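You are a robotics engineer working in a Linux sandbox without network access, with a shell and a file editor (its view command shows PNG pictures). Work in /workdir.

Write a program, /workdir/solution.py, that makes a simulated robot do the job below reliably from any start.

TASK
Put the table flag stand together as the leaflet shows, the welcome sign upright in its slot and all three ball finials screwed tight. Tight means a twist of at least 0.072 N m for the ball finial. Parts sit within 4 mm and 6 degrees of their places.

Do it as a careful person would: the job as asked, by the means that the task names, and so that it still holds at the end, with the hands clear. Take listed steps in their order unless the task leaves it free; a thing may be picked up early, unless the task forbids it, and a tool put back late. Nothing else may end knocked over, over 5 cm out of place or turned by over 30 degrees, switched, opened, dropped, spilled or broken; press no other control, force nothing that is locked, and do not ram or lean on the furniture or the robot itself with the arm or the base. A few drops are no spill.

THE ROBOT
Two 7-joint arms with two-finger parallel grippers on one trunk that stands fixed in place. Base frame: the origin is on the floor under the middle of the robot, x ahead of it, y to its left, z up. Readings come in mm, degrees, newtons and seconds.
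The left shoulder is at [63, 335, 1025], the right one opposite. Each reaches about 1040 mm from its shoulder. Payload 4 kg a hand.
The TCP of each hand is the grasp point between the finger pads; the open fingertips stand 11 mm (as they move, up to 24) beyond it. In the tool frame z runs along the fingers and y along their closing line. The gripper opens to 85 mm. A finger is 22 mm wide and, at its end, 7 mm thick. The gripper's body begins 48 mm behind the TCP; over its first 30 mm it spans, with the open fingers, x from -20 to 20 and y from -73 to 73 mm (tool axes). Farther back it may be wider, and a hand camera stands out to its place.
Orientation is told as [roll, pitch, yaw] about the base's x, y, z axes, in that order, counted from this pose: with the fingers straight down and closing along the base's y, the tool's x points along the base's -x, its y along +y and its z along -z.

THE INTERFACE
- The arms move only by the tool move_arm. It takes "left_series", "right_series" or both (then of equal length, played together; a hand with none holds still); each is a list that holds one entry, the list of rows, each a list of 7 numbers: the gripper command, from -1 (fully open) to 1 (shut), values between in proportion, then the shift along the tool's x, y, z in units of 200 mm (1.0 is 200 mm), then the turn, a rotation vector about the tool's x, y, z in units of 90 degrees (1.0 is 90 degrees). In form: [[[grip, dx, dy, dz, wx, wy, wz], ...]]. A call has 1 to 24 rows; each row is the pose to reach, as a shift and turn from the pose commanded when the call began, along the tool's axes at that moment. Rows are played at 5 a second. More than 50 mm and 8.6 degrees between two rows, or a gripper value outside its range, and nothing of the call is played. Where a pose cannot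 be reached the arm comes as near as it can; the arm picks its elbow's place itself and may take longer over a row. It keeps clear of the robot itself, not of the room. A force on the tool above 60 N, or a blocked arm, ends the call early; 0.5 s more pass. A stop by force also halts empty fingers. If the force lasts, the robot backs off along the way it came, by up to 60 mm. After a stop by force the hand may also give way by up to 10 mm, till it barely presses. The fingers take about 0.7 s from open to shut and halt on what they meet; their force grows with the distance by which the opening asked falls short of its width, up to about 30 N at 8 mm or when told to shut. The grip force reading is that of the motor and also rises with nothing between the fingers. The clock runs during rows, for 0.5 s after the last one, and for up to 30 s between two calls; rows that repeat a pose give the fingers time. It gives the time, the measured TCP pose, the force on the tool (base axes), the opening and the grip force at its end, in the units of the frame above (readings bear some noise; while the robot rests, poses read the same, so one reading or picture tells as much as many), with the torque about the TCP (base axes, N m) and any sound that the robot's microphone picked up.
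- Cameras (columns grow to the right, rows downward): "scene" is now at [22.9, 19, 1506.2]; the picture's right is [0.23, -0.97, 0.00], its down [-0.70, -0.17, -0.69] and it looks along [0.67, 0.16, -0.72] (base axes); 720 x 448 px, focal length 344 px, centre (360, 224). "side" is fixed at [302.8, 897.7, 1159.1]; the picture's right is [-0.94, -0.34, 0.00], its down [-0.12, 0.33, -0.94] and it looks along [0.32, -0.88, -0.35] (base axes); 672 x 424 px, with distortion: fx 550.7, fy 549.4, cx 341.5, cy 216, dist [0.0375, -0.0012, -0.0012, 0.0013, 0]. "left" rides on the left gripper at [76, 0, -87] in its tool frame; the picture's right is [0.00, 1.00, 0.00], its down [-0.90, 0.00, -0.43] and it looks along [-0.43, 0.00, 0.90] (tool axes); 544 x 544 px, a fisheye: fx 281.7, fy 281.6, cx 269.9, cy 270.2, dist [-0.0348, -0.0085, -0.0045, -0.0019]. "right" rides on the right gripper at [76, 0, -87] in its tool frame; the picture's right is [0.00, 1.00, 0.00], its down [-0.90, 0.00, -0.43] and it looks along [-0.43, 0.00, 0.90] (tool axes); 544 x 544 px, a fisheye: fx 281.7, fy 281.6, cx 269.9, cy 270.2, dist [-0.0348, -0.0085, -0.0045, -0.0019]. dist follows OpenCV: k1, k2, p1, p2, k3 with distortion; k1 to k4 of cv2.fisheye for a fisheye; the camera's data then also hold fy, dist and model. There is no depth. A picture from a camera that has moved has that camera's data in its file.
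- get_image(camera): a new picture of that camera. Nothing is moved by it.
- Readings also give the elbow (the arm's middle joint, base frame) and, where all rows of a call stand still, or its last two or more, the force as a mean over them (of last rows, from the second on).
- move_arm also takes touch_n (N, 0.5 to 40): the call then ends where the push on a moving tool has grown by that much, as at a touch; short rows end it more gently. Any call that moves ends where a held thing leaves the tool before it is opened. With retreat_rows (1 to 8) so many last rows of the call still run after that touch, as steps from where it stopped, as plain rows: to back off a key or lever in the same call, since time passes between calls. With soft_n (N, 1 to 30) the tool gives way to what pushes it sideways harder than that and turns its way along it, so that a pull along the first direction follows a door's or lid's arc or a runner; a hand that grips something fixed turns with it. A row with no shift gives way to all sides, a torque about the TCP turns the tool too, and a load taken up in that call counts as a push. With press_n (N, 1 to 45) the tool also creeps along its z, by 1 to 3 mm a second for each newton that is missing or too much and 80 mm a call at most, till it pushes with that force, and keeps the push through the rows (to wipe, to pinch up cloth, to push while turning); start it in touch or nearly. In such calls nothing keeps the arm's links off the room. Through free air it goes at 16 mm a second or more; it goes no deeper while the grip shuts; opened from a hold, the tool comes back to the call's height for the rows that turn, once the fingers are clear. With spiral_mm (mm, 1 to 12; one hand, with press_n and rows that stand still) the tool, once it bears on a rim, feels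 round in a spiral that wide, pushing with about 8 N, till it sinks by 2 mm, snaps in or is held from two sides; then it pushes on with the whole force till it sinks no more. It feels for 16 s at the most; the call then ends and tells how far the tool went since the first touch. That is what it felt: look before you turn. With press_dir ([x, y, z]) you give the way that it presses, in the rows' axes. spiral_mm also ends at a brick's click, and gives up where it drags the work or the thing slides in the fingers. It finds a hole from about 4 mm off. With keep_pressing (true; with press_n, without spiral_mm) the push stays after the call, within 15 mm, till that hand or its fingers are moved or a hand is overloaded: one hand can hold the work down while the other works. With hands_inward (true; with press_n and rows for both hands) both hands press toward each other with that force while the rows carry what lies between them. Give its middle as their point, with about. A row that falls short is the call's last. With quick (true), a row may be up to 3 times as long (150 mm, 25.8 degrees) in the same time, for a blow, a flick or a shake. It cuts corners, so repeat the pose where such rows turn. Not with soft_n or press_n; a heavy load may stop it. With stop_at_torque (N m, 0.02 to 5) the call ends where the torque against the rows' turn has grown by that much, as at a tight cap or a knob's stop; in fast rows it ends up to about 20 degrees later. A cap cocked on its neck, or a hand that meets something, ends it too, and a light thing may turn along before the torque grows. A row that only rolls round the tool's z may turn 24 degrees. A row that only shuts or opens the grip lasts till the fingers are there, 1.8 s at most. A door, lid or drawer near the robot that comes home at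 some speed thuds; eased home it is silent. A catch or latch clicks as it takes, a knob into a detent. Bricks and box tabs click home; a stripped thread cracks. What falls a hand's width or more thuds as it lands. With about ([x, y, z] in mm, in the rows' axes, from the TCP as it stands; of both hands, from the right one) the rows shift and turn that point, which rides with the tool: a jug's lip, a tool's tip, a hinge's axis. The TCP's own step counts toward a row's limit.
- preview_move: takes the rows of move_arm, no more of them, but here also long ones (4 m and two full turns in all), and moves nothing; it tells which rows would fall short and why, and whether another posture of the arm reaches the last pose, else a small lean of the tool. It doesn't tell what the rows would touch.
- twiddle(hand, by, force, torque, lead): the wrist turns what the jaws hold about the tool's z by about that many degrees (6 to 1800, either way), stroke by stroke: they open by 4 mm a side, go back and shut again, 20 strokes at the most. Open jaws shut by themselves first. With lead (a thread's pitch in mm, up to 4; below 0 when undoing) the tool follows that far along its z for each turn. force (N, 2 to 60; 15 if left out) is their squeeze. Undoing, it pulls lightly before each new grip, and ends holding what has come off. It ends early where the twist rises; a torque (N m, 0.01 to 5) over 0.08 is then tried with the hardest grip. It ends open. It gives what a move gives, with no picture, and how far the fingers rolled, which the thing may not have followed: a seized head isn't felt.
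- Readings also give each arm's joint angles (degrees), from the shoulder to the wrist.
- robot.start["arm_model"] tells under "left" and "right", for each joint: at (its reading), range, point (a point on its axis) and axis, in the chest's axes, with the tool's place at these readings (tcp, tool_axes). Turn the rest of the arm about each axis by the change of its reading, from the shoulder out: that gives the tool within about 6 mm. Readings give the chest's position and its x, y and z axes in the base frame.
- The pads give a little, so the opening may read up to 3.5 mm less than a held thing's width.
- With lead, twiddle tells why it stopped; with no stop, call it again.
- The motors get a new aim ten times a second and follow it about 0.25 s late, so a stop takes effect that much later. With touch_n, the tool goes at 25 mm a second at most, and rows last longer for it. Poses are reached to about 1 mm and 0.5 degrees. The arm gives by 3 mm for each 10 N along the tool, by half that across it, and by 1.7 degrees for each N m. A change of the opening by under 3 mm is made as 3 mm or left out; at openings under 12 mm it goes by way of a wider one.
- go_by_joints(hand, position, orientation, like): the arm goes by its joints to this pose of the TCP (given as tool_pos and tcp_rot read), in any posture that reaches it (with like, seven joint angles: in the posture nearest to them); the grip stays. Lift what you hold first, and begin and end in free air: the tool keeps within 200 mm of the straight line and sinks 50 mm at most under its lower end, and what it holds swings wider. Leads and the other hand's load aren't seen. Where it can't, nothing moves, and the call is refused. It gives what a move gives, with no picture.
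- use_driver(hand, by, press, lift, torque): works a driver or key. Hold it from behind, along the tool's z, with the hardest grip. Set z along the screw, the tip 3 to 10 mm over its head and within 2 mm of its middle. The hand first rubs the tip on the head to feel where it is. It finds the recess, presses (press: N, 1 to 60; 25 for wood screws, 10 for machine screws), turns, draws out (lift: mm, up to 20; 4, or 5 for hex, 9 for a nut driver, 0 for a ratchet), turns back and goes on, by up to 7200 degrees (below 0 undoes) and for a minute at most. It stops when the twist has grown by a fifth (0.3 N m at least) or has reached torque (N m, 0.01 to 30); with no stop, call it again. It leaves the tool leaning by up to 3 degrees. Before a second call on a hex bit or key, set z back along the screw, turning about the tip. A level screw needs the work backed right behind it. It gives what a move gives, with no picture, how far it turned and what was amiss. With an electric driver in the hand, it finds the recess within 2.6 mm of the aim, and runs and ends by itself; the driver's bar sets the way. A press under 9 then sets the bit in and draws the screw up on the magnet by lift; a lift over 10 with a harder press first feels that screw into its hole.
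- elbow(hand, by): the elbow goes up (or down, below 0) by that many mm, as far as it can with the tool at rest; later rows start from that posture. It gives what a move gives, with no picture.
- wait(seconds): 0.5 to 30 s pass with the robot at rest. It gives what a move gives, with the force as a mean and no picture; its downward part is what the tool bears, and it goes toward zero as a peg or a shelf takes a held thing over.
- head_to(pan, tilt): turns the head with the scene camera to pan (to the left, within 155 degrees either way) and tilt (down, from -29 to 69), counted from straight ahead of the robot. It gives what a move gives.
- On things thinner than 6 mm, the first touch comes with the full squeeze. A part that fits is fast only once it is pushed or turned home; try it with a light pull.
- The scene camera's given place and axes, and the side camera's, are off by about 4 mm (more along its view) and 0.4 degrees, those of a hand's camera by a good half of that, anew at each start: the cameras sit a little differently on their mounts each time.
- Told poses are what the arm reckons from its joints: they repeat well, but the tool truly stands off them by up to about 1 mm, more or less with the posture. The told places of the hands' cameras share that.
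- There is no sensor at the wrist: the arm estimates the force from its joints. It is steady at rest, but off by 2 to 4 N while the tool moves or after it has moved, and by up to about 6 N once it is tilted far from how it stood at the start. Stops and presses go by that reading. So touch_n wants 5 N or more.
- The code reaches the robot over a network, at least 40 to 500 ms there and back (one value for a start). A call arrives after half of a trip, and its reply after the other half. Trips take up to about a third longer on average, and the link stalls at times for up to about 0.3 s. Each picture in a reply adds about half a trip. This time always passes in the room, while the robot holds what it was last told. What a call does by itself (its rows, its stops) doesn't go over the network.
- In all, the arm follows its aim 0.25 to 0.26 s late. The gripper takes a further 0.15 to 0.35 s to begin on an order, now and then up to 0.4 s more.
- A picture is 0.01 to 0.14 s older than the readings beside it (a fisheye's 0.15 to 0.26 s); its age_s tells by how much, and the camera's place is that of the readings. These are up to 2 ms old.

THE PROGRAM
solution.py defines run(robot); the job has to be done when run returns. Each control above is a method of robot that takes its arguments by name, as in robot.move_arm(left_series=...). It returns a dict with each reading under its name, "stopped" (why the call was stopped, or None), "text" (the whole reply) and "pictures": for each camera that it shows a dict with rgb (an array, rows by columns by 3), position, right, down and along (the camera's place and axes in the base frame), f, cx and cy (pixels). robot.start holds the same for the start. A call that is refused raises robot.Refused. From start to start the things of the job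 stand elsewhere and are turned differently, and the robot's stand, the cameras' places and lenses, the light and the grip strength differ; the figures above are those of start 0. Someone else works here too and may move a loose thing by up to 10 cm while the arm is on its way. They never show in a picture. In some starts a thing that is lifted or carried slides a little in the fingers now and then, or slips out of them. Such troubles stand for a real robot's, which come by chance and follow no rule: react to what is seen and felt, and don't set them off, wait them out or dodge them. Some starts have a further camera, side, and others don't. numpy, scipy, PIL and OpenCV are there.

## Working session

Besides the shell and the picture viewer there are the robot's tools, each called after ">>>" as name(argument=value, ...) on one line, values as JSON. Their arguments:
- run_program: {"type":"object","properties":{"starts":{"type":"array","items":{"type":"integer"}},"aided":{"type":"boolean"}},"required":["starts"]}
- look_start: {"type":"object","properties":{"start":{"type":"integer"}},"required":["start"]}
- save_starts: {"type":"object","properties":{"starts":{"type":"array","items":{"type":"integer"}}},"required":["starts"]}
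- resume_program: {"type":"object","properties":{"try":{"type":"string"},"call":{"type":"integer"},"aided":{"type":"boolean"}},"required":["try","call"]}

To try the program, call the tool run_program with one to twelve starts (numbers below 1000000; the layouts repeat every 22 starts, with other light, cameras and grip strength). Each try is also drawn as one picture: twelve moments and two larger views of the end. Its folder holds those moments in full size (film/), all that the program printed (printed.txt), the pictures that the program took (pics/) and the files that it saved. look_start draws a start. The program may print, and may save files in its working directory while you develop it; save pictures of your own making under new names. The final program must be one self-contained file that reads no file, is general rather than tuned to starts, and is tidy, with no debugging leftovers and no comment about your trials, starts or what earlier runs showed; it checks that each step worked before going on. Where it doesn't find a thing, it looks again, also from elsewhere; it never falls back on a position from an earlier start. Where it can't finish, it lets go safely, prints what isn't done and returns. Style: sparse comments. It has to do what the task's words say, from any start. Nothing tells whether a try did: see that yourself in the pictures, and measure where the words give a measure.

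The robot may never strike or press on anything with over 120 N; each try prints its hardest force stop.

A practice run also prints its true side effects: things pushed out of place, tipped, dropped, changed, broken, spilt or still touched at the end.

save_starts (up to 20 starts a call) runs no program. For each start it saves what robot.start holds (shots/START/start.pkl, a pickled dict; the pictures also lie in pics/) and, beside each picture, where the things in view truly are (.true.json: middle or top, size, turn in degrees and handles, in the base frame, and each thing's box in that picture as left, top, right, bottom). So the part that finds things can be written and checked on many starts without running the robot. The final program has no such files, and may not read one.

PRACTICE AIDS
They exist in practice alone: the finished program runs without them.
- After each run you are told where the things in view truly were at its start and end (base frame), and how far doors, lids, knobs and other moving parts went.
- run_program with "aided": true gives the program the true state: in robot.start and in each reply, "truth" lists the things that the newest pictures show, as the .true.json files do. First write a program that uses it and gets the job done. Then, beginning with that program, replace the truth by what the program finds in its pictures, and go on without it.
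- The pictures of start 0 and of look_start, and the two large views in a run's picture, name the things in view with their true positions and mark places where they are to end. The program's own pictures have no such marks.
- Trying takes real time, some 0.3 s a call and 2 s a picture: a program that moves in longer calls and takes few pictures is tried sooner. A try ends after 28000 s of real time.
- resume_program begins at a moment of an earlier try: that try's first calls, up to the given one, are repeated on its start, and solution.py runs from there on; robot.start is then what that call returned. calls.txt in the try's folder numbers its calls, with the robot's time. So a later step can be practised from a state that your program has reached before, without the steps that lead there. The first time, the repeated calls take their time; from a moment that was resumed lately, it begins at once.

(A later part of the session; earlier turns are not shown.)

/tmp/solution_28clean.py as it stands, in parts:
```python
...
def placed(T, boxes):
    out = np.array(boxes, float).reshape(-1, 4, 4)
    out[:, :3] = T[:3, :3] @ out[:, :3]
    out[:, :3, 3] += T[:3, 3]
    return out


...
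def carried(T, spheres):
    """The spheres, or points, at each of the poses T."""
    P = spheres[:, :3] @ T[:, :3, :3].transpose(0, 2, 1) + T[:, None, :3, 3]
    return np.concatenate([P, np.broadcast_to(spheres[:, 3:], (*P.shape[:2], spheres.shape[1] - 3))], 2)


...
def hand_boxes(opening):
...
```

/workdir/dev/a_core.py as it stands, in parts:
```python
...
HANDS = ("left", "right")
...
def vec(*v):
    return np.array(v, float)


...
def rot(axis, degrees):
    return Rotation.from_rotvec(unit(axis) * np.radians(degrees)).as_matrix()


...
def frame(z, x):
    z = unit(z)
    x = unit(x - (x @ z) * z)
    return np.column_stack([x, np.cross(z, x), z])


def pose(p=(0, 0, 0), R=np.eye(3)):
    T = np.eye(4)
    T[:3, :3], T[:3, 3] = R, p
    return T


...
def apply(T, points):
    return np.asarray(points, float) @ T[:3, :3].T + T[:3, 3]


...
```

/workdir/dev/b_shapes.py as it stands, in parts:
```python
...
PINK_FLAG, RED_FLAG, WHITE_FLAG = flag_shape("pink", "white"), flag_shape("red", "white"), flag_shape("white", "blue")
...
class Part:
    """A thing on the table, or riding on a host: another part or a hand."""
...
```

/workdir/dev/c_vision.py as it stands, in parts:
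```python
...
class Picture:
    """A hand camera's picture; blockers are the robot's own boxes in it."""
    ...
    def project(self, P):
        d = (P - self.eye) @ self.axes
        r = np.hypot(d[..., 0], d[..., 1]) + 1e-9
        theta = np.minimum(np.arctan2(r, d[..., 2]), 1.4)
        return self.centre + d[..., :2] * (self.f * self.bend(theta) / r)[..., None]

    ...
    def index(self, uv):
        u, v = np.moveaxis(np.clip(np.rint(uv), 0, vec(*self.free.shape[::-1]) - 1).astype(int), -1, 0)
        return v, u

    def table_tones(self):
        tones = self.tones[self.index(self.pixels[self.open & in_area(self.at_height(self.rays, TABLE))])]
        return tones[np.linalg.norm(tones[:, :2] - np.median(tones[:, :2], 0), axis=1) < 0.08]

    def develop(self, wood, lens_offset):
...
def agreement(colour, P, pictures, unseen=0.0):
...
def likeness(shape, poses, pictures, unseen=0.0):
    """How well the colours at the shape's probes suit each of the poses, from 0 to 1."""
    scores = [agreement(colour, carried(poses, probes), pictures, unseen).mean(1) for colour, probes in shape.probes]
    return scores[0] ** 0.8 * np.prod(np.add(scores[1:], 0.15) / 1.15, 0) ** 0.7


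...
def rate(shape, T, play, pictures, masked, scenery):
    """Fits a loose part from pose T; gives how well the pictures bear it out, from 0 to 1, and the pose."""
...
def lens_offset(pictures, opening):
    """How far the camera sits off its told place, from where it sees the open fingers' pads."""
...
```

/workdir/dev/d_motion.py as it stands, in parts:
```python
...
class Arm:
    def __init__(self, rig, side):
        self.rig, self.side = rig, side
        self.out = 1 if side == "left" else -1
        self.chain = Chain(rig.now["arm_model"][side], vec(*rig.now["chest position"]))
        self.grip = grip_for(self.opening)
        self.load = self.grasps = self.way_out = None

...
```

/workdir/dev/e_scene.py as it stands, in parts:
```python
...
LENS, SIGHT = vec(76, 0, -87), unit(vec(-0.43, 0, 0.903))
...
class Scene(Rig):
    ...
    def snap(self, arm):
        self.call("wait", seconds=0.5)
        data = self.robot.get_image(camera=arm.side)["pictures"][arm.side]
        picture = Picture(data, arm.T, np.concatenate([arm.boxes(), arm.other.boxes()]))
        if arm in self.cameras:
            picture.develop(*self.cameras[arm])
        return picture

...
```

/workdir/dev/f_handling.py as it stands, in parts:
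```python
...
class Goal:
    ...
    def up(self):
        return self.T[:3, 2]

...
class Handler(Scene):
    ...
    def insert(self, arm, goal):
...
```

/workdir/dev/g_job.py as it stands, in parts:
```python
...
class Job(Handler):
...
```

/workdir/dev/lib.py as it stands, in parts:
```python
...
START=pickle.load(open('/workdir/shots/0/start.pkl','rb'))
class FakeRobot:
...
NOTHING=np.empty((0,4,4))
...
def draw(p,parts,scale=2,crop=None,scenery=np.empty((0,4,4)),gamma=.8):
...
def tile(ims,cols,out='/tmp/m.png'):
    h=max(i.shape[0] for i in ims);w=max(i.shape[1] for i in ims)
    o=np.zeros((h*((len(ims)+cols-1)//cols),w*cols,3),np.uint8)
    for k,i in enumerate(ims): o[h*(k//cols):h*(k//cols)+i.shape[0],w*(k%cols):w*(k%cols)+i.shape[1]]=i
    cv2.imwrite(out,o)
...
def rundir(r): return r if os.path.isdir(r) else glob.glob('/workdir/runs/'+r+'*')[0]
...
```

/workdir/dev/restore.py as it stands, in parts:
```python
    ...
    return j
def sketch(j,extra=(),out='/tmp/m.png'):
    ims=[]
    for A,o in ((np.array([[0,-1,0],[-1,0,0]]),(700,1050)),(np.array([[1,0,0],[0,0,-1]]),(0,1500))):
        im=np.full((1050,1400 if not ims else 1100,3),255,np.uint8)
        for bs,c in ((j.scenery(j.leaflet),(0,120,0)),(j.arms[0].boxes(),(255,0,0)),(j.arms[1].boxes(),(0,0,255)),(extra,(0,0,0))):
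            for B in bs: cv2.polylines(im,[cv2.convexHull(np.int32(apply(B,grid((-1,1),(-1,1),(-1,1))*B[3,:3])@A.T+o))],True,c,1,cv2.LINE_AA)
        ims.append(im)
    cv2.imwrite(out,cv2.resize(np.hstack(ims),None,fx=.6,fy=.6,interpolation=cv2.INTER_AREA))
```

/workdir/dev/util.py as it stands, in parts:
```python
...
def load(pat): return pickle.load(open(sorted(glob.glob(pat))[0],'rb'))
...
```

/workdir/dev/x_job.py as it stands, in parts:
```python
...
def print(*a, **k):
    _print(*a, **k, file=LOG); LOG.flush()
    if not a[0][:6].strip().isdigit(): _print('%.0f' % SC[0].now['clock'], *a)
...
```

View /workdir/runs/045_start211/film.png

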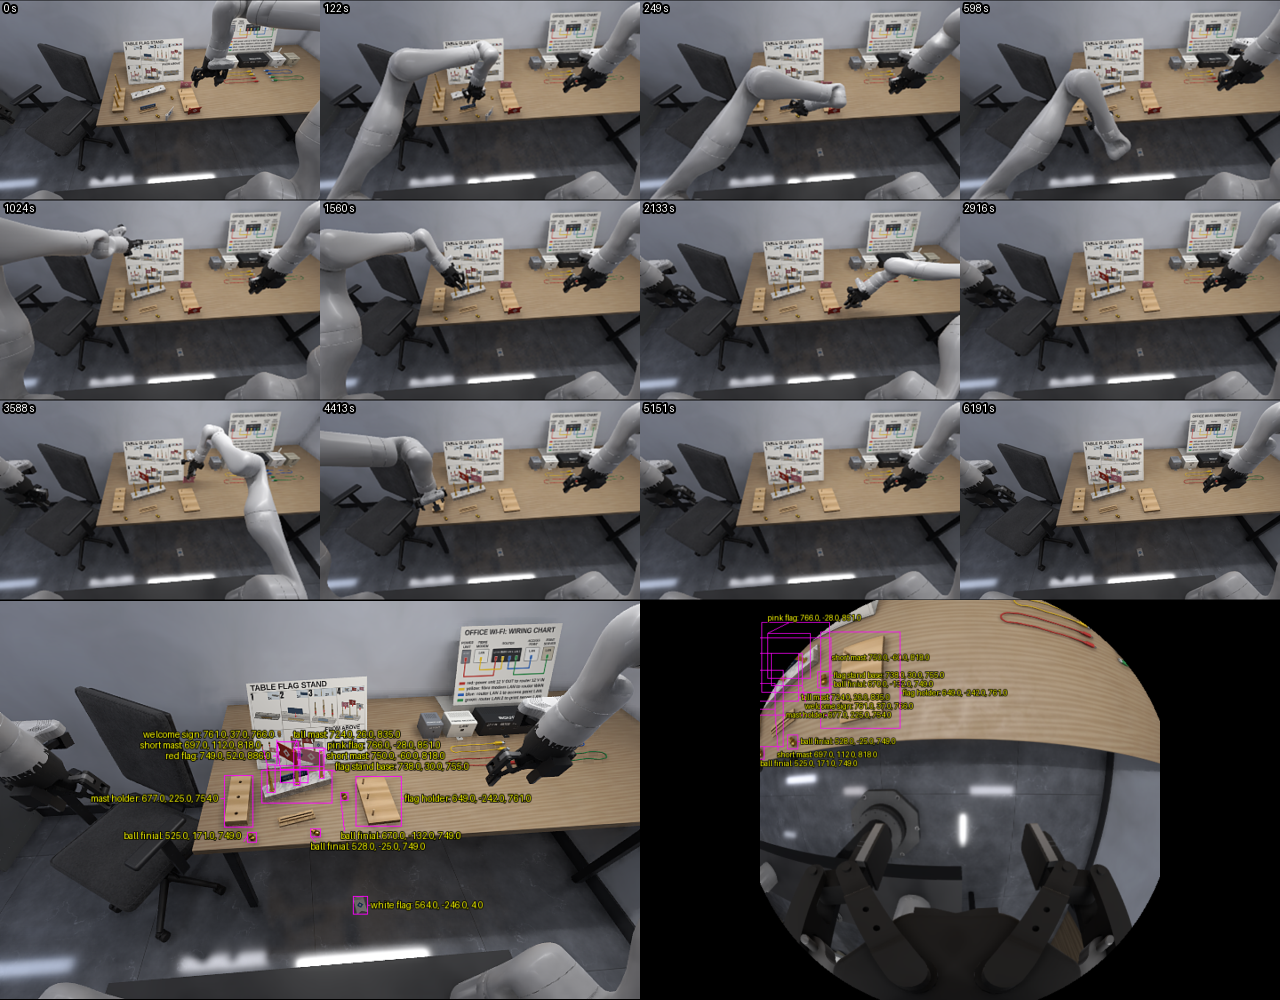

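```bash
cd /workdir/runs/045_start211; ls pics | grep png | sed -n 1,50p | tr '\n' ' '; grep get_image calls.txt | head -45 | awk '{printf "%s:%s ",$1,$2}'; cd /workdir/dev; cat > up.py <<'E'
# up.py RUN from to [step] [size]: tile an unaided run's pictures
import sys,glob,json,cv2,numpy as np
D=glob.glob('/workdir/runs/'+sys.argv[1]+'*')[0]; a,b=int(sys.argv[2]),int(sys.argv[3]); st=int(sys.argv[4]) if len(sys.argv)>4 else 1; S=int(sys.argv[5]) if len(sys.argv)>5 else 320
fs=[f for f in sorted(glob.glob(D+'/pics/*.png'),key=lambda f:int(f.split('/')[-1].split('_')[0])) if not f.split('/')[-1].startswith('000_')]
calls=[l.split() for l in open(D+'/calls.txt') if 'get_image' in l]; ims=[]
for i in range(a,b,st):
    im=cv2.resize(cv2.imread(fs[i]),(S,S),interpolation=cv2.INTER_AREA); p=json.load(open(fs[i][:-3]+'json'))['position']
    cv2.putText(im,'%d c%s %ss %s'%(i,calls[i][0],calls[i][1].split('.')[0],fs[i].split('_')[-1][0]),(2,14),0,.5,(0,255,255),1); cv2.putText(im,'%.0f %.0f %.0f'%tuple(p),(2,S-5),0,.5,(0,255,255),1); ims.append(im)
C=1600//S; o=np.zeros((S*((len(ims)+C-1)//C),S*C,3),np.uint8)
for k,i in enumerate(ims): o[S*(k//C):S*(k//C+1),S*(k%C):S*(k%C+1)]=i
cv2.imwrite('/tmp/m.png',o)
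E
python up.py 045_start211 12 32
```

```text
000_left.png 000_right.png 000_scene.png 000_side.png 006_left.png 010_left.png 014_left.png 018_left.png 026_left.png 030_left.png 036_right.png 039_right.png 043_right.png 047_right.png 051_right.png 055_right.png 062_left.png 066_left.png 070_left.png 073_left.png 077_left.png 084_left.png 094_right.png 1003_right.png 1009_right.png 1015_right.png 1019_right.png 101_right.png 1022_right.png 1028_right.png 1033_left.png 1039_left.png 1043_left.png 104_right.png 1050_left.png 1056_right.png 1062_right.png 1069_right.png 1075_right.png 1083_left.png 1086_left.png 1089_left.png 1092_left.png 1095_left.png 1099_left.png 109_right.png 1104_right.png 1107_right.png 1110_right.png 1113_right.png 4:18.5 7:23.8 10:28.4 13:34.1 19:48.3 22:53.4 26:66.8 29:71.5 32:76.0 35:81.0 38:93.5 41:98.6 46:123.8 49:130.8 52:137.1 55:143.3 58:148.2 64:158.2 72:174.7 78:188.7 81:193.9 85:201.6 88:207.3 92:214.9 96:228.4 99:236.2 102:244.8 105:251.0 108:255.9 111:263.1 114:274.2 117:280.3 124:294.4 130:304.6 136:313.7 139:321.2 142:324.7 146:330.3 148:332.5 152:340.5 154:342.6 163:364.4 169:377.3 176:396.0 182:406.4 
```

View /tmp/m.png

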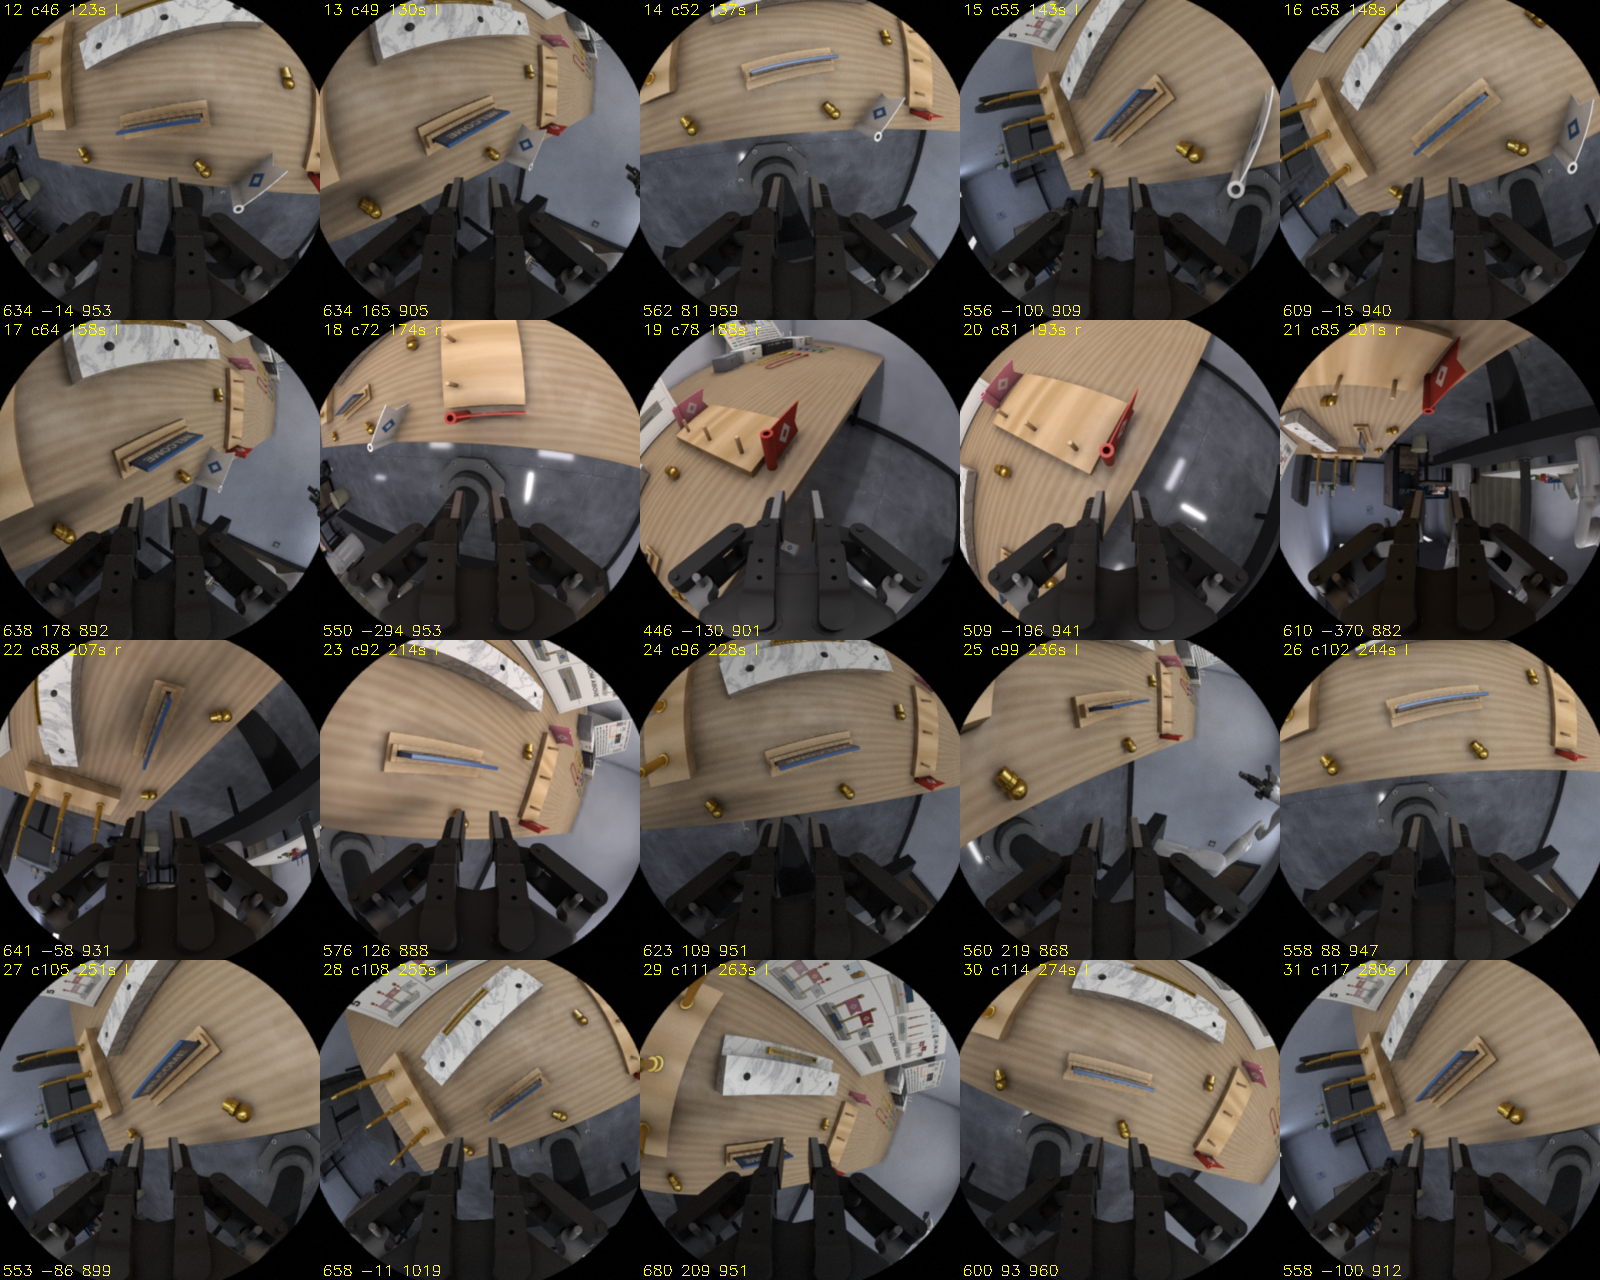

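```bash
cd /workdir/dev; export OMP_NUM_THREADS=1; cat > replay.py <<'E'
from lib import *
import json
CAM=np.column_stack([vec(0,1,0),np.cross(SIGHT,vec(0,1,0)),SIGHT])
def upics(run,idx,opening):
    D=rundir(run); fs=[f for f in sorted(glob.glob(D+'/pics/*.png'),key=lambda f:int(f.split('/')[-1].split('_')[0])) if not f.split('/')[-1].startswith('000_')]; out=[]
    for i in idx:
        d=json.load(open(fs[i][:-3]+'json')); d['rgb']=cv2.imread(fs[i])[...,::-1]
        R=np.column_stack([d[k] for k in ('right','down','along')])@CAM.T; R=frame(R[:,2],R[:,0]); T=pose(vec(*d['position'])-R@LENS,R)
        p=Picture(d,T,placed(T,hand_boxes(opening))); p.raw=d['rgb']; p.side=fs[i].split('_')[-1][:-4]; p.n=i; out.append(p)
    return out
def overview(run):
    ps=upics(run,range(12),85); cams={}
    for s in HANDS:
        own=[p for p in ps if p.side==s]; wood=np.median(np.vstack([p.table_tones() for p in own]),0)
        for p in own: p.develop(wood,np.zeros(3))
        cams[s]=wood,lens_offset(own,85)
        for p in own: p.develop(*cams[s])
    return ps,cams
class Rep(Job):
    def overview(s): return s.ps
    def examine(s,p): s.log.append('DOUBT %s %s'%(p.name,p.middle)); return []
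    def locate(s,kind,*a,**k):
        r=Job.locate(s,kind,*a,**k); s.log.append('%s %s'%(kind[0].name,' | '.join('%.2f %s'%(q,np.round(apply(T,kind[0].shape.middle))) for q,T in r[:len(kind)+2]))); s.found[kind[0].name]=r; return r
def survey(run,seed=0):
    j=Rep(FakeRobot(START)); j.rng=np.random.default_rng(seed); j.ps,j.cams=overview(run); j.log=[]; j.found={}; j.survey(); return j
if __name__=='__main__':
    j=survey(sys.argv[1]); print(j.cams); print('\n'.join(j.log))
E
python replay.py 045_start211; cat > /tmp/h.py <<'E'
import sys; sys.path.insert(0,'/workdir/dev')
from replay import *
ps,cams=overview('045_start211')
T=pose(vec(529,-100,767.5)-rot(Z,-39)@WHITE_FLAG.middle,rot(Z,-39)); part=Part('',WHITE_FLAG,T); ims=[]
for p in ps:
    uv=p.project(part.middle)
    if np.abs(uv-272).max()<240:
        print(p.n,uv,[round(float(agreement(c,carried(T[None],pr),[p]).mean()),2) for c,pr in WHITE_FLAG.probes], (p.tones[p.index(p.project(apply(T,WHITE_FLAG.probes[1][1])))]-cams[p.side][0]).mean(0))
        ims.append(draw(p,[],4,(part.middle,40),gamma=1))
print(rate(WHITE_FLAG,T,vec(5,10),ps,ps,NOTHING)[0],likeness(WHITE_FLAG,T[None],ps))
tile(ims,5)
E
python /tmp/h.py
```

```text
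{'left': (array([0.11, 0.15, 4.66], dtype=float32), array([0.67, 2.48, 1.32])), 'right': (array([0.16, 0.19, 4.96], dtype=float32), array([-1.67,  1.35, -4.37]))}
leaflet 0.75 [905. -32. 873.] | 0.54 [910. -69. 873.] | 0.50 [903.  16. 872.]
base 0.41 [738.  31. 754.] | 0.25 [748.  -0. 755.] | 0.24 [727.  68. 754.]
welcome sign 0.40 [591.  33. 764.]
tall mast 0.65 [747. 225. 834.] | 0.48 [607. 223. 832.] | 0.46 [677. 225. 831.]
short mast 0.65 [677. 225. 814.] | 0.63 [607. 224. 813.] | 0.21 [566. 203. 747.] | 0.19 [526. -28. 745.]
pink flag 0.42 [ 776. -248.  765.]
red flag 0.18 [ 504. -249.  773.] | 0.17 [ 503. -229.  772.]
white flag 0.30 [ 530. -101.  766.]
ball finial 0.63 [526. 171. 748.] | 0.55 [528. -25. 746.] | 0.54 [ 671. -130.  747.]
flag holder 0.39 [ 651. -241.  761.] | 0.25 [ 597. -243.  761.]
DOUBT red flag [ 504.13 -248.98  773.23]
DOUBT red flag [ 503.05 -228.61  771.79]
DOUBT white flag [ 529.95 -100.51  765.87]
1 [455.06 401.51] [0.0, 0.0, 0.0] [-0.12 -0.18 -1.46]
2 [469.94 312.5 ] [0.06, 0.57, 0.51] [-0.06 -0.12  0.1 ]
5 [ 51.53 236.44] [0.03, 0.6, 0.63] [-0.07 -0.12  0.14]
6 [171.28 417.71] [0.0, 0.04, 0.15] [-0.11 -0.17 -0.7 ]
7 [327.19 421.82] [0.0, 0.12, 0.15] [-0.12 -0.19 -0.92]
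8 [333.67 316.34] [0.0, 0.68, 0.24] [-0.1  -0.16 -0.05]
9 [160.36 314.55] [0.0, 0.15, 0.13] [-0.1  -0.16 -0.31]
10 [390.67 226.59] [0.4, 0.72, 0.7] [-0.1  -0.17 -0.23]
11 [195.29 224.82] [0.0, 0.72, 0.2] [-0.11 -0.18 -0.08]
0.29353618254027675 [0.09]
```

View /tmp/m.png

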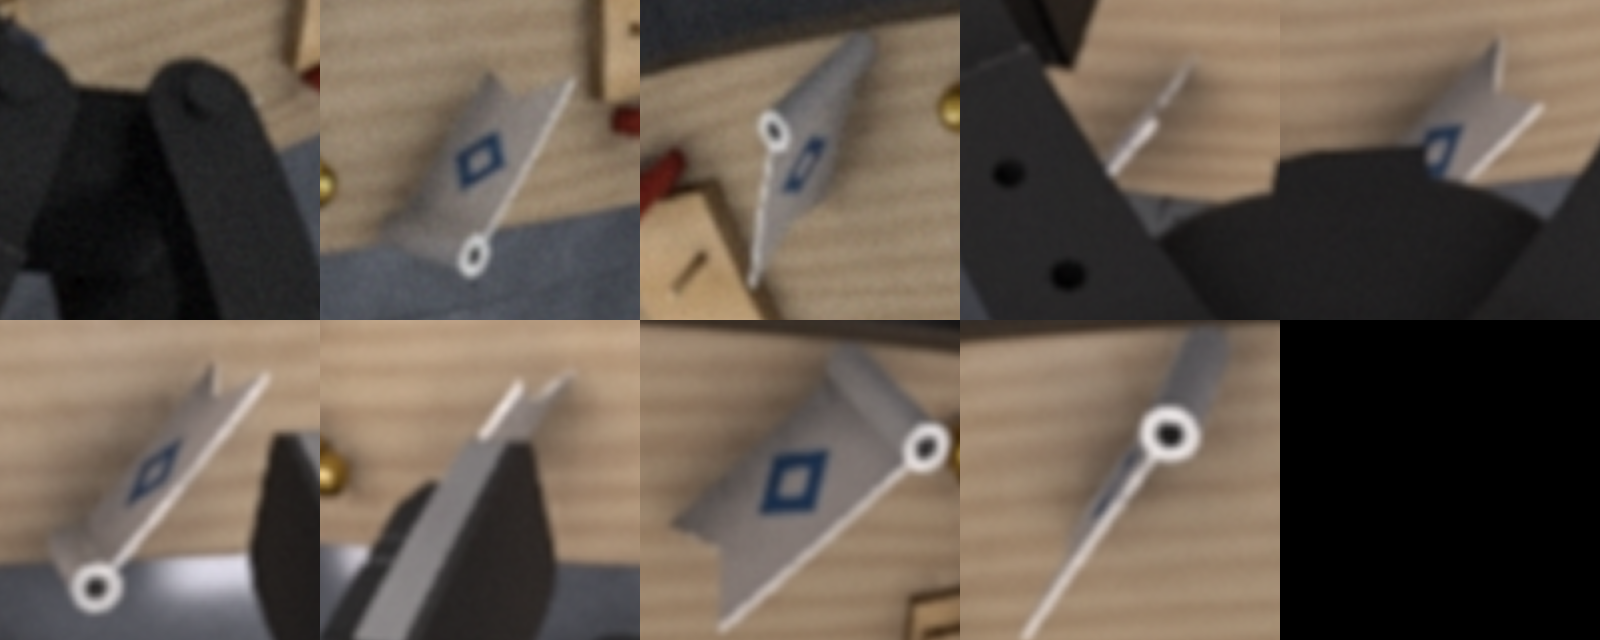

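```bash
cd /workdir; ls; ls dev; wc -l solution.py dev/[a-g]_*.py; ls -d */ | head -50
```

```text
dev
pics
runs
shots
solution.py
start0
summ.py
a_core.py
b_boxes.py
b_shapes.py
base0.py
build.sh
c_vision.py
collect.py
core.py
d_motion.py
e1.py
e_scene.py
exp.py
f_handling.py
final_v1.py
g_job.py
lay.py
lg.sh
lib.py
mkexp.py
mkres.py
mont.py
moved.py
old27
old28
old31
old35
old38
old42
replay.py
restore.py
show.py
sim.py
stats.py
sub.py
t1.py
t_tmp.py
t_tmp2.py
tcal.py
tchk.py
tdims.py
tdraw.py
tex.py
tfin.py
tmove.py
tover.py
tplan.py
trect.py
tsearch.py
tstuck.py
tsurvey.py
tsw.py
tsw2.py
ttw.py
ttw2.py
ttw3.py
ttw4.py
up.py
util.py
x_drop.py
x_hooks.py
x_job.py
x_slip.py
x_survey.py
z.py
zf.py
  2099 solution.py
   182 dev/a_core.py
   105 dev/b_boxes.py
   219 dev/b_shapes.py
   375 dev/c_vision.py
   199 dev/d_motion.py
   276 dev/e_scene.py
   401 dev/f_handling.py
   342 dev/g_job.py
  4198 total
dev/
pics/
runs/
shots/
start0/
```

```bash
cd /workdir; cat dev/a_core.py dev/d_motion.py
```

```text
"""Puts the table flag stand together: the sign, three masts, three flags and three ball finials.

The parts are found, and followed into their seats, by fitting their shapes to the hand cameras' pictures.
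"""
import copy
import itertools
from collections import namedtuple

import cv2
import numpy as np
from scipy.spatial.transform import Rotation

HANDS = ("left", "right")
X, Y, Z = np.eye(3)
DOWN = np.diag([-1.0, 1.0, -1.0])


# ---------------------------------------------------------------- geometry

def vec(*v):
    return np.array(v, float)


def norm(v):
    return float(np.linalg.norm(v))


def unit(v):
    v = np.asarray(v, float)
    return v / (np.linalg.norm(v, axis=-1, keepdims=True) + 1e-12)


def rot(axis, degrees):
    return Rotation.from_rotvec(unit(axis) * np.radians(degrees)).as_matrix()


def rotvec(R):
    return Rotation.from_matrix(R).as_rotvec(degrees=True)


def from_rotvec(w):
    return Rotation.from_rotvec(np.array(w, float), degrees=True).as_matrix()


def angle(a, b):
    return float(np.degrees(np.arccos(np.clip(unit(a) @ unit(b), -1, 1))))


def heading(v):
    return float(np.degrees(np.arctan2(v[1], v[0])))


def level(degrees):
    return vec(np.cos(np.radians(degrees)), np.sin(np.radians(degrees)), 0)


def wrap(degrees):
    return (degrees + 180) % 360 - 180


def frame(z, x):
    z = unit(z)
    x = unit(x - (x @ z) * z)
    return np.column_stack([x, np.cross(z, x), z])


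def pose(p=(0, 0, 0), R=np.eye(3)):
    T = np.eye(4)
    T[:3, :3], T[:3, 3] = R, p
    return T


def inv(T):
    return pose(-T[:3, :3].T @ T[:3, 3], T[:3, :3].T)


def apply(T, points):
    return np.asarray(points, float) @ T[:3, :3].T + T[:3, 3]


def shifted(T, d):
    out = np.array(T)
    out[..., :3, 3] += d
    return out


def backed(T, distance):
    return shifted(T, -distance * T[..., :3, 2])


def turned(T, R, about):
    return pose(about + R @ (T[:3, 3] - about), R @ T[:3, :3])


def blend(A, B, t):
    w = rotvec(A[:3, :3].T @ B[:3, :3])
    return pose(A[:3, 3] + t * (B[:3, 3] - A[:3, 3]), A[:3, :3] @ from_rotvec(t * w))


def gap(A, B):
    return norm(A[:3, 3] - B[:3, 3]), norm(rotvec(A[:3, :3].T @ B[:3, :3]))


def tool_down(camera_heading, lean=0.0, lean_heading=None):
    """Tool axes with the fingers down; a lean swings them toward lean_heading."""
    R = frame(-Z, level(camera_heading))
    way = level(camera_heading if lean_heading is None else lean_heading)
    return rot(np.cross(way, Z), lean) @ R


# -------------------------------------------------------------- kinematics

def spin(axis, q):
    K = np.cross(np.eye(3), axis)
    q = np.radians(q)[:, None, None]
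    return np.eye(3) + np.sin(q) * K + (1 - np.cos(q)) * (K @ K)


class Chain:
    def __init__(self, model, chest):
        P, A = np.array(model["point"], float), unit(model["axis"])
        tcp, axes = np.array(model["tcp"], float), np.array(model["tool_axes"], float)
        for i, q in enumerate(model["at"]):
            R = rot(A[i], -q)
            P[i + 1:] = (P[i + 1:] - P[i]) @ R.T + P[i]
            A[i + 1:] = A[i + 1:] @ R.T
            tcp, axes = R @ (tcp - P[i]) + P[i], axes @ R.T
        self.points, self.axes = P + chest, np.round(A)
        self.tcp, self.tool = tcp + chest, np.round(axes.T)
        self.low, self.high = np.array(model["range"], float).T
        self.sign = self.axes.sum(1)
        self.shoulder = vec(*self.points[0, :2], self.points[1, 2])
        self.upper, self.fore, self.hand = np.diff([*self.points[1::2, 2], self.tcp[2]])

    def forward(self, q):
        n = len(q)
        R, p = np.tile(np.eye(3), (n, 1, 1)), np.tile(self.points[0], (n, 1))
        joints, axes = np.empty((n, 7, 3)), np.empty((n, 7, 3))
        for i, link in enumerate(np.diff([*self.points, self.tcp], axis=0)):
            joints[:, i], axes[:, i] = p, R @ self.axes[i]
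            R = R @ spin(self.axes[i], q[:, i])
            p = p + R @ link
        return p, R @ self.tool, joints, axes

    def refine(self, q, T, rounds=6):
        for i in range(rounds + 1):
            p, R, joints, axes = self.forward(q)
            turn = 0.5 * np.cross(R, T[..., :3, :3], axis=-2).sum(-1)
            err = np.concatenate([T[..., :3, 3] - p, 300 * turn], 1)
            if i < rounds:
                J = np.concatenate([np.cross(axes, p[:, None] - joints), 300 * axes], 2)
                step = J @ np.linalg.solve(J.transpose(0, 2, 1) @ J + 30 * np.eye(6), err[..., None])
                q = np.clip(q + np.clip(np.degrees(step[..., 0]), -15, 15), self.low, self.high)
        return q, np.linalg.norm(err, axis=1)

    def margin(self, q):
        return np.minimum(q - self.low, self.high - q).min(-1)

    def postures(self, T):
        """Joint angles that reach T, over the elbow's swing and both wrist branches."""
        reach = T[:3, 3] - self.hand * T[:3, 2] - self.shoulder
        d = norm(reach)
        if not 330 < d < self.upper + self.fore - 4:
            return np.empty((0, 7))
        F = frame(reach, Z)
        along = (d * d + self.upper ** 2 - self.fore ** 2) / (2 * d)
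        around = np.radians(np.arange(-100, 101, 10.0))[:, None]
        elbow = along * F[:, 2] + np.sqrt(self.upper ** 2 - along ** 2) * (
            np.cos(around) * F[:, 0] + np.sin(around) * F[:, 1])
        q, R = [], np.eye(3)
        for link in (elbow, reach - elbow, np.tile(T[:3, 2], (len(elbow), 1))):
            v = unit((link[:, None] @ R)[:, 0])
            q += [np.degrees(np.arctan2(v[:, 1], v[:, 0])), np.degrees(np.arccos(v[:, 2]))]
            R = R @ spin(Z, q[-2]) @ spin(Y, q[-1])
        x = (T[:3, :3] @ self.tool.T)[:, 0] @ R
        q = np.column_stack(q + [np.degrees(np.arctan2(x[:, 1], x[:, 0]))])
        q = wrap(np.vstack([q, q * [1, 1, 1, 1, 1, -1, 1] + [0, 0, 0, 0, 180, 0, 180]]) * self.sign)
        q = q[self.margin(q) > 0]
        if len(q):
            q, err = self.refine(q, T, 4)
            q = q[(err < 1) & (self.margin(q) > 3)]
        return q


# ------------------------------------------------------------------ motion

class Trouble(Exception):
    pass


class Arm:
    def __init__(self, rig, side):
        self.rig, self.side = rig, side
        self.out = 1 if side == "left" else -1
        self.chain = Chain(rig.now["arm_model"][side], vec(*rig.now["chest position"]))
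        self.grip = grip_for(self.opening)
        self.load = self.grasps = self.way_out = None

    @property
    def T(self):
        R = Rotation.from_euler("xyz", self.rig.now[self.side + "_tcp_rot"], degrees=True)
        return pose(self.rig.now[self.side + "_tool_pos"], R.as_matrix() @ DOWN)

    @property
    def q(self):
        return vec(*self.rig.now[self.side + "_joint angles"])

    @property
    def opening(self):
        return max(0.0, self.rig.now[self.side + "_opening"])

    @property
    def other(self):
        return self.rig.arms[self.side == "left"]

    def boxes(self, T=None, q=None, opening=None):
        """The hand's and the links' boxes, as they stand or at another posture."""
        T, q = (self.T, self.q) if T is None else (T, q)
        joints = self.chain.forward(q[None])[2][0, 1::2]
        links = [placed(pose(a, frame(b - a, Z + 0.01)), box((-48, 48), (-48, 48), (-45, norm(b - a) + 45)))
                 for a, b in zip(joints, joints[1:])]
        return np.concatenate([placed(T, hand_boxes(self.opening if opening is None else opening)), *links])

    def link_room(self, q, boxes):
        shoulder, elbow, wrist = self.chain.forward(q)[2][:, 1::2, None].transpose(1, 0, 2, 3)
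        t = np.linspace(0, 1, 7)[:, None]
        P = np.concatenate([elbow + 0.6 * t * (shoulder - elbow), elbow + t * (wrist - elbow)], 1)
        return clearance(np.pad(P, ((0, 0), (0, 0), (0, 1)), constant_values=52), boxes)

    def poses(self, q):
        p, R = self.chain.forward(q)[:2]
        T = np.tile(np.eye(4), (len(q), 1, 1))
        T[:, :3, :3], T[:, :3, 3] = R, p
        return T

    def strain(self, T):
        """A cost for how far the arm must stretch to each pose; infinite out of its reach."""
        d = np.linalg.norm(backed(T, self.chain.hand)[..., :3, 3] - self.chain.shoulder, axis=-1)
        spare = self.chain.upper + self.chain.fore - 13 - d
        return np.where((d > 360) & (spare > 0), np.maximum(0, 1.5 - spare / 20), np.inf)

    def postures(self, path, boxes):
        """Postures at the path's first pose from which the rest can be followed, best first."""
        start = q = self.chain.postures(path[0])
        margin, room = np.full(len(q), 180.0), np.full(len(q), 180.0)
        for T in path:
            if not len(q):
                break
            q, err = self.chain.refine(q, T, 5)
            margin = np.minimum(margin, self.chain.margin(q))
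            room = np.minimum(room, self.link_room(q, boxes))
            good = (err < 1) & (margin > 7) & (room > 8)
            start, q, margin, room = start[good], q[good], margin[good], room[good]
        if not len(q):
            return start
        elbow = self.chain.forward(start)[2][:, 3]
        cost = (0.1 * np.abs(start - self.q).sum(1) + 3 * np.maximum(0, 30 - margin) - room
                - 0.08 * elbow[:, 2] + 0.2 * np.maximum(0, 230 - self.out * elbow[:, 1]))
        return start[np.argsort(cost)]

    def route(self, goal, boxes):
        """Joint waypoints to goal: the straight way, or one bowed upward and back."""
        load = placed(inv(self.T), self.load.boxes) if self.load else NOTHING
        spheres, rng = np.vstack([hand_beads(self.opening), beads(load)]), self.rig.rng

        def room(q):
            T = self.poses(q)
            over_table = np.minimum(T[:, 0, 3] - AREA[0, 0], self.rig.span[1] - T[:, 1, 3]) - 40
            return np.column_stack([clearance(carried(T, spheres), boxes), self.link_room(q, boxes),
                                    over_table if self.load else np.full(len(q), np.inf)])

        ends = room(np.array([self.q, goal])) - 1.5
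        for i in range(70):
            way = [self.q, goal]
            if i:
                first, last = rng.choice([0, 0, 0.15, 0.3], 2)
                q = self.q + vec(first, 0.5, 1 - last)[:, None] * (goal - self.q)
                bow = rng.uniform((-1, -0.5, 0.3), (0.4, 0.5, 1)) * min(40 + 12 * i, 260) + rng.normal(0, i, (3, 3))
                back = rng.uniform(40, 130, (3, 1)) * (rng.random((3, 1)) < vec(0.4, 0, 0.4)[:, None])
                T = shifted(backed(self.poses(q), back), np.where(back, 0.2, 1) * bow)
                q[1] += rng.normal(0, np.clip(i - 15, 0, 30), 7)
                q = np.clip(self.chain.refine(q, T, 4)[0], self.chain.low + 5, self.chain.high - 5)
                way = [self.q, *q, goal]
            q = np.vstack([np.linspace(a, b, int(np.abs(b - a).max() / 2) + 3) for a, b in zip(way, way[1:])])
            tcp = self.chain.forward(q)[0]
            gone = np.linalg.norm(tcp[:, None] - tcp[[0, -1]], axis=2, keepdims=True)
            need = (ends + gone * (0.12, 0, 0.12)).min(1, initial=18)
            if (room(q[::4]) >= need[::4]).all() and (room(q) >= need).all():
                return way
        return None

    def travel(self, postures, boxes):
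        for goal in postures[:4]:
            way = self.route(goal, boxes)
            try:
                if way:
                    for a, b in zip(way, way[1:]):
                        self.by_joints(a, b)
                    return True
            except self.rig.robot.Refused:
                continue
        return False

    def by_joints(self, a, b):
        """Goes from posture a to b, in halves where the way is curved or is refused."""
        poses, span = self.poses(np.linspace(a, b, 9)), np.abs(b - a).max()
        tcp, T = poses[:, :3, 3], poses[-1]
        if (np.linalg.norm(tcp - np.linspace(tcp[0], tcp[-1], 9), axis=1).max() < 110
                and tcp[:, 2].min() > tcp[[0, -1], 2].min() - 25):
            angles = Rotation.from_matrix(T[:3, :3] @ DOWN).as_euler("xyz", degrees=True)
            try:
                self.rig.call("go_by_joints", hand=self.side, position=T[:3, 3].tolist(),
                              orientation=angles.tolist(), like=b.tolist())
                return
            except self.rig.robot.Refused:
                if span < 20 and not self.rig.daring:
                    raise
                if span < 20:
                    if self.feel(T, 12) > 3:
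                        raise Trouble(f"something is in the {self.side} arm's way")
                    return
        self.by_joints(a, (a + b) / 2)
        self.by_joints((a + b) / 2, b)

    def play(self, steps, **options):
        """One call through (pose, grip) steps, counted from where the tool stands; True if it is held back."""
        back = inv(self.T)
        rows = [[float(v) for v in (grip, *(back @ T)[:3, 3] / 200, *rotvec((back @ T)[:3, :3]) / 90)]
                for T, grip in steps]
        self.grip = steps[-1][1]
        stopped = self.rig.call("move_arm", **{self.side + "_series": [rows]}, **options)["stopped"]
        short = max(gap(self.T, steps[-1][0])) > 8
        if short and not options and len(steps) > 1:
            raise Trouble(f"the {self.side} arm fell short")
        return bool(stopped) or short

    def follow(self, T, step=20.0, **options):
        A = self.T
        shift, turn = gap(A, T)
        n = int(max(shift / step, turn / 6)) + 1
        steps = [(blend(A, T, (i + 1) / n), self.grip) for i in range(n)]
        return any(self.play(steps[i:i + 24], **options) for i in range(0, n, 24))

    def feel(self, T, force=6.0):
        """Moves toward T until something is in the way, and gives the millimetres left."""
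        start, left = self.T, np.inf
        while self.follow(T, 4, touch_n=force):
            left, before = gap(self.T, T)[0], left
            if left < 2.5 or left > before - 1.5:
                return left
            self.follow(shifted(self.T, 2.5 * unit(start[:3, 3] - T[:3, 3])))
        return 0.0

    def spiral(self, direction):
        """Presses along direction and feels round for the hole."""
        self.follow(shifted(self.T, -2.5 * direction))
        self.play([(self.T, self.grip)] * 3, press_n=8, spiral_mm=3, press_dir=(direction @ self.T[:3, :3]).tolist())

    def open_to(self, opening):
        if abs(grip_for(opening) - self.grip) > 0.01:
            self.play([(self.T, grip_for(opening))])


def grip_for(opening):
    return float(np.clip(1 - 2 * opening / 85, -1, 1))


class Rig:
    def __init__(self, robot):
        self.robot, self.now = robot, dict(robot.start)
        self.rng, self.daring = np.random.default_rng(0), 0.0
        self.span = vec(0, 0)  # the stretch of y where things have been seen, so that there is table
        self.arms = [Arm(self, side) for side in HANDS]

    def call(self, name, **arguments):
        reply = getattr(self.robot, name)(**arguments)
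        self.now.update(reply)
        stopped = reply.get("stopped")
        if stopped and (not {"touch_n", "spiral_mm"} & set(arguments) or "left the tool" in stopped):
            raise Trouble(stopped)
        return reply
```

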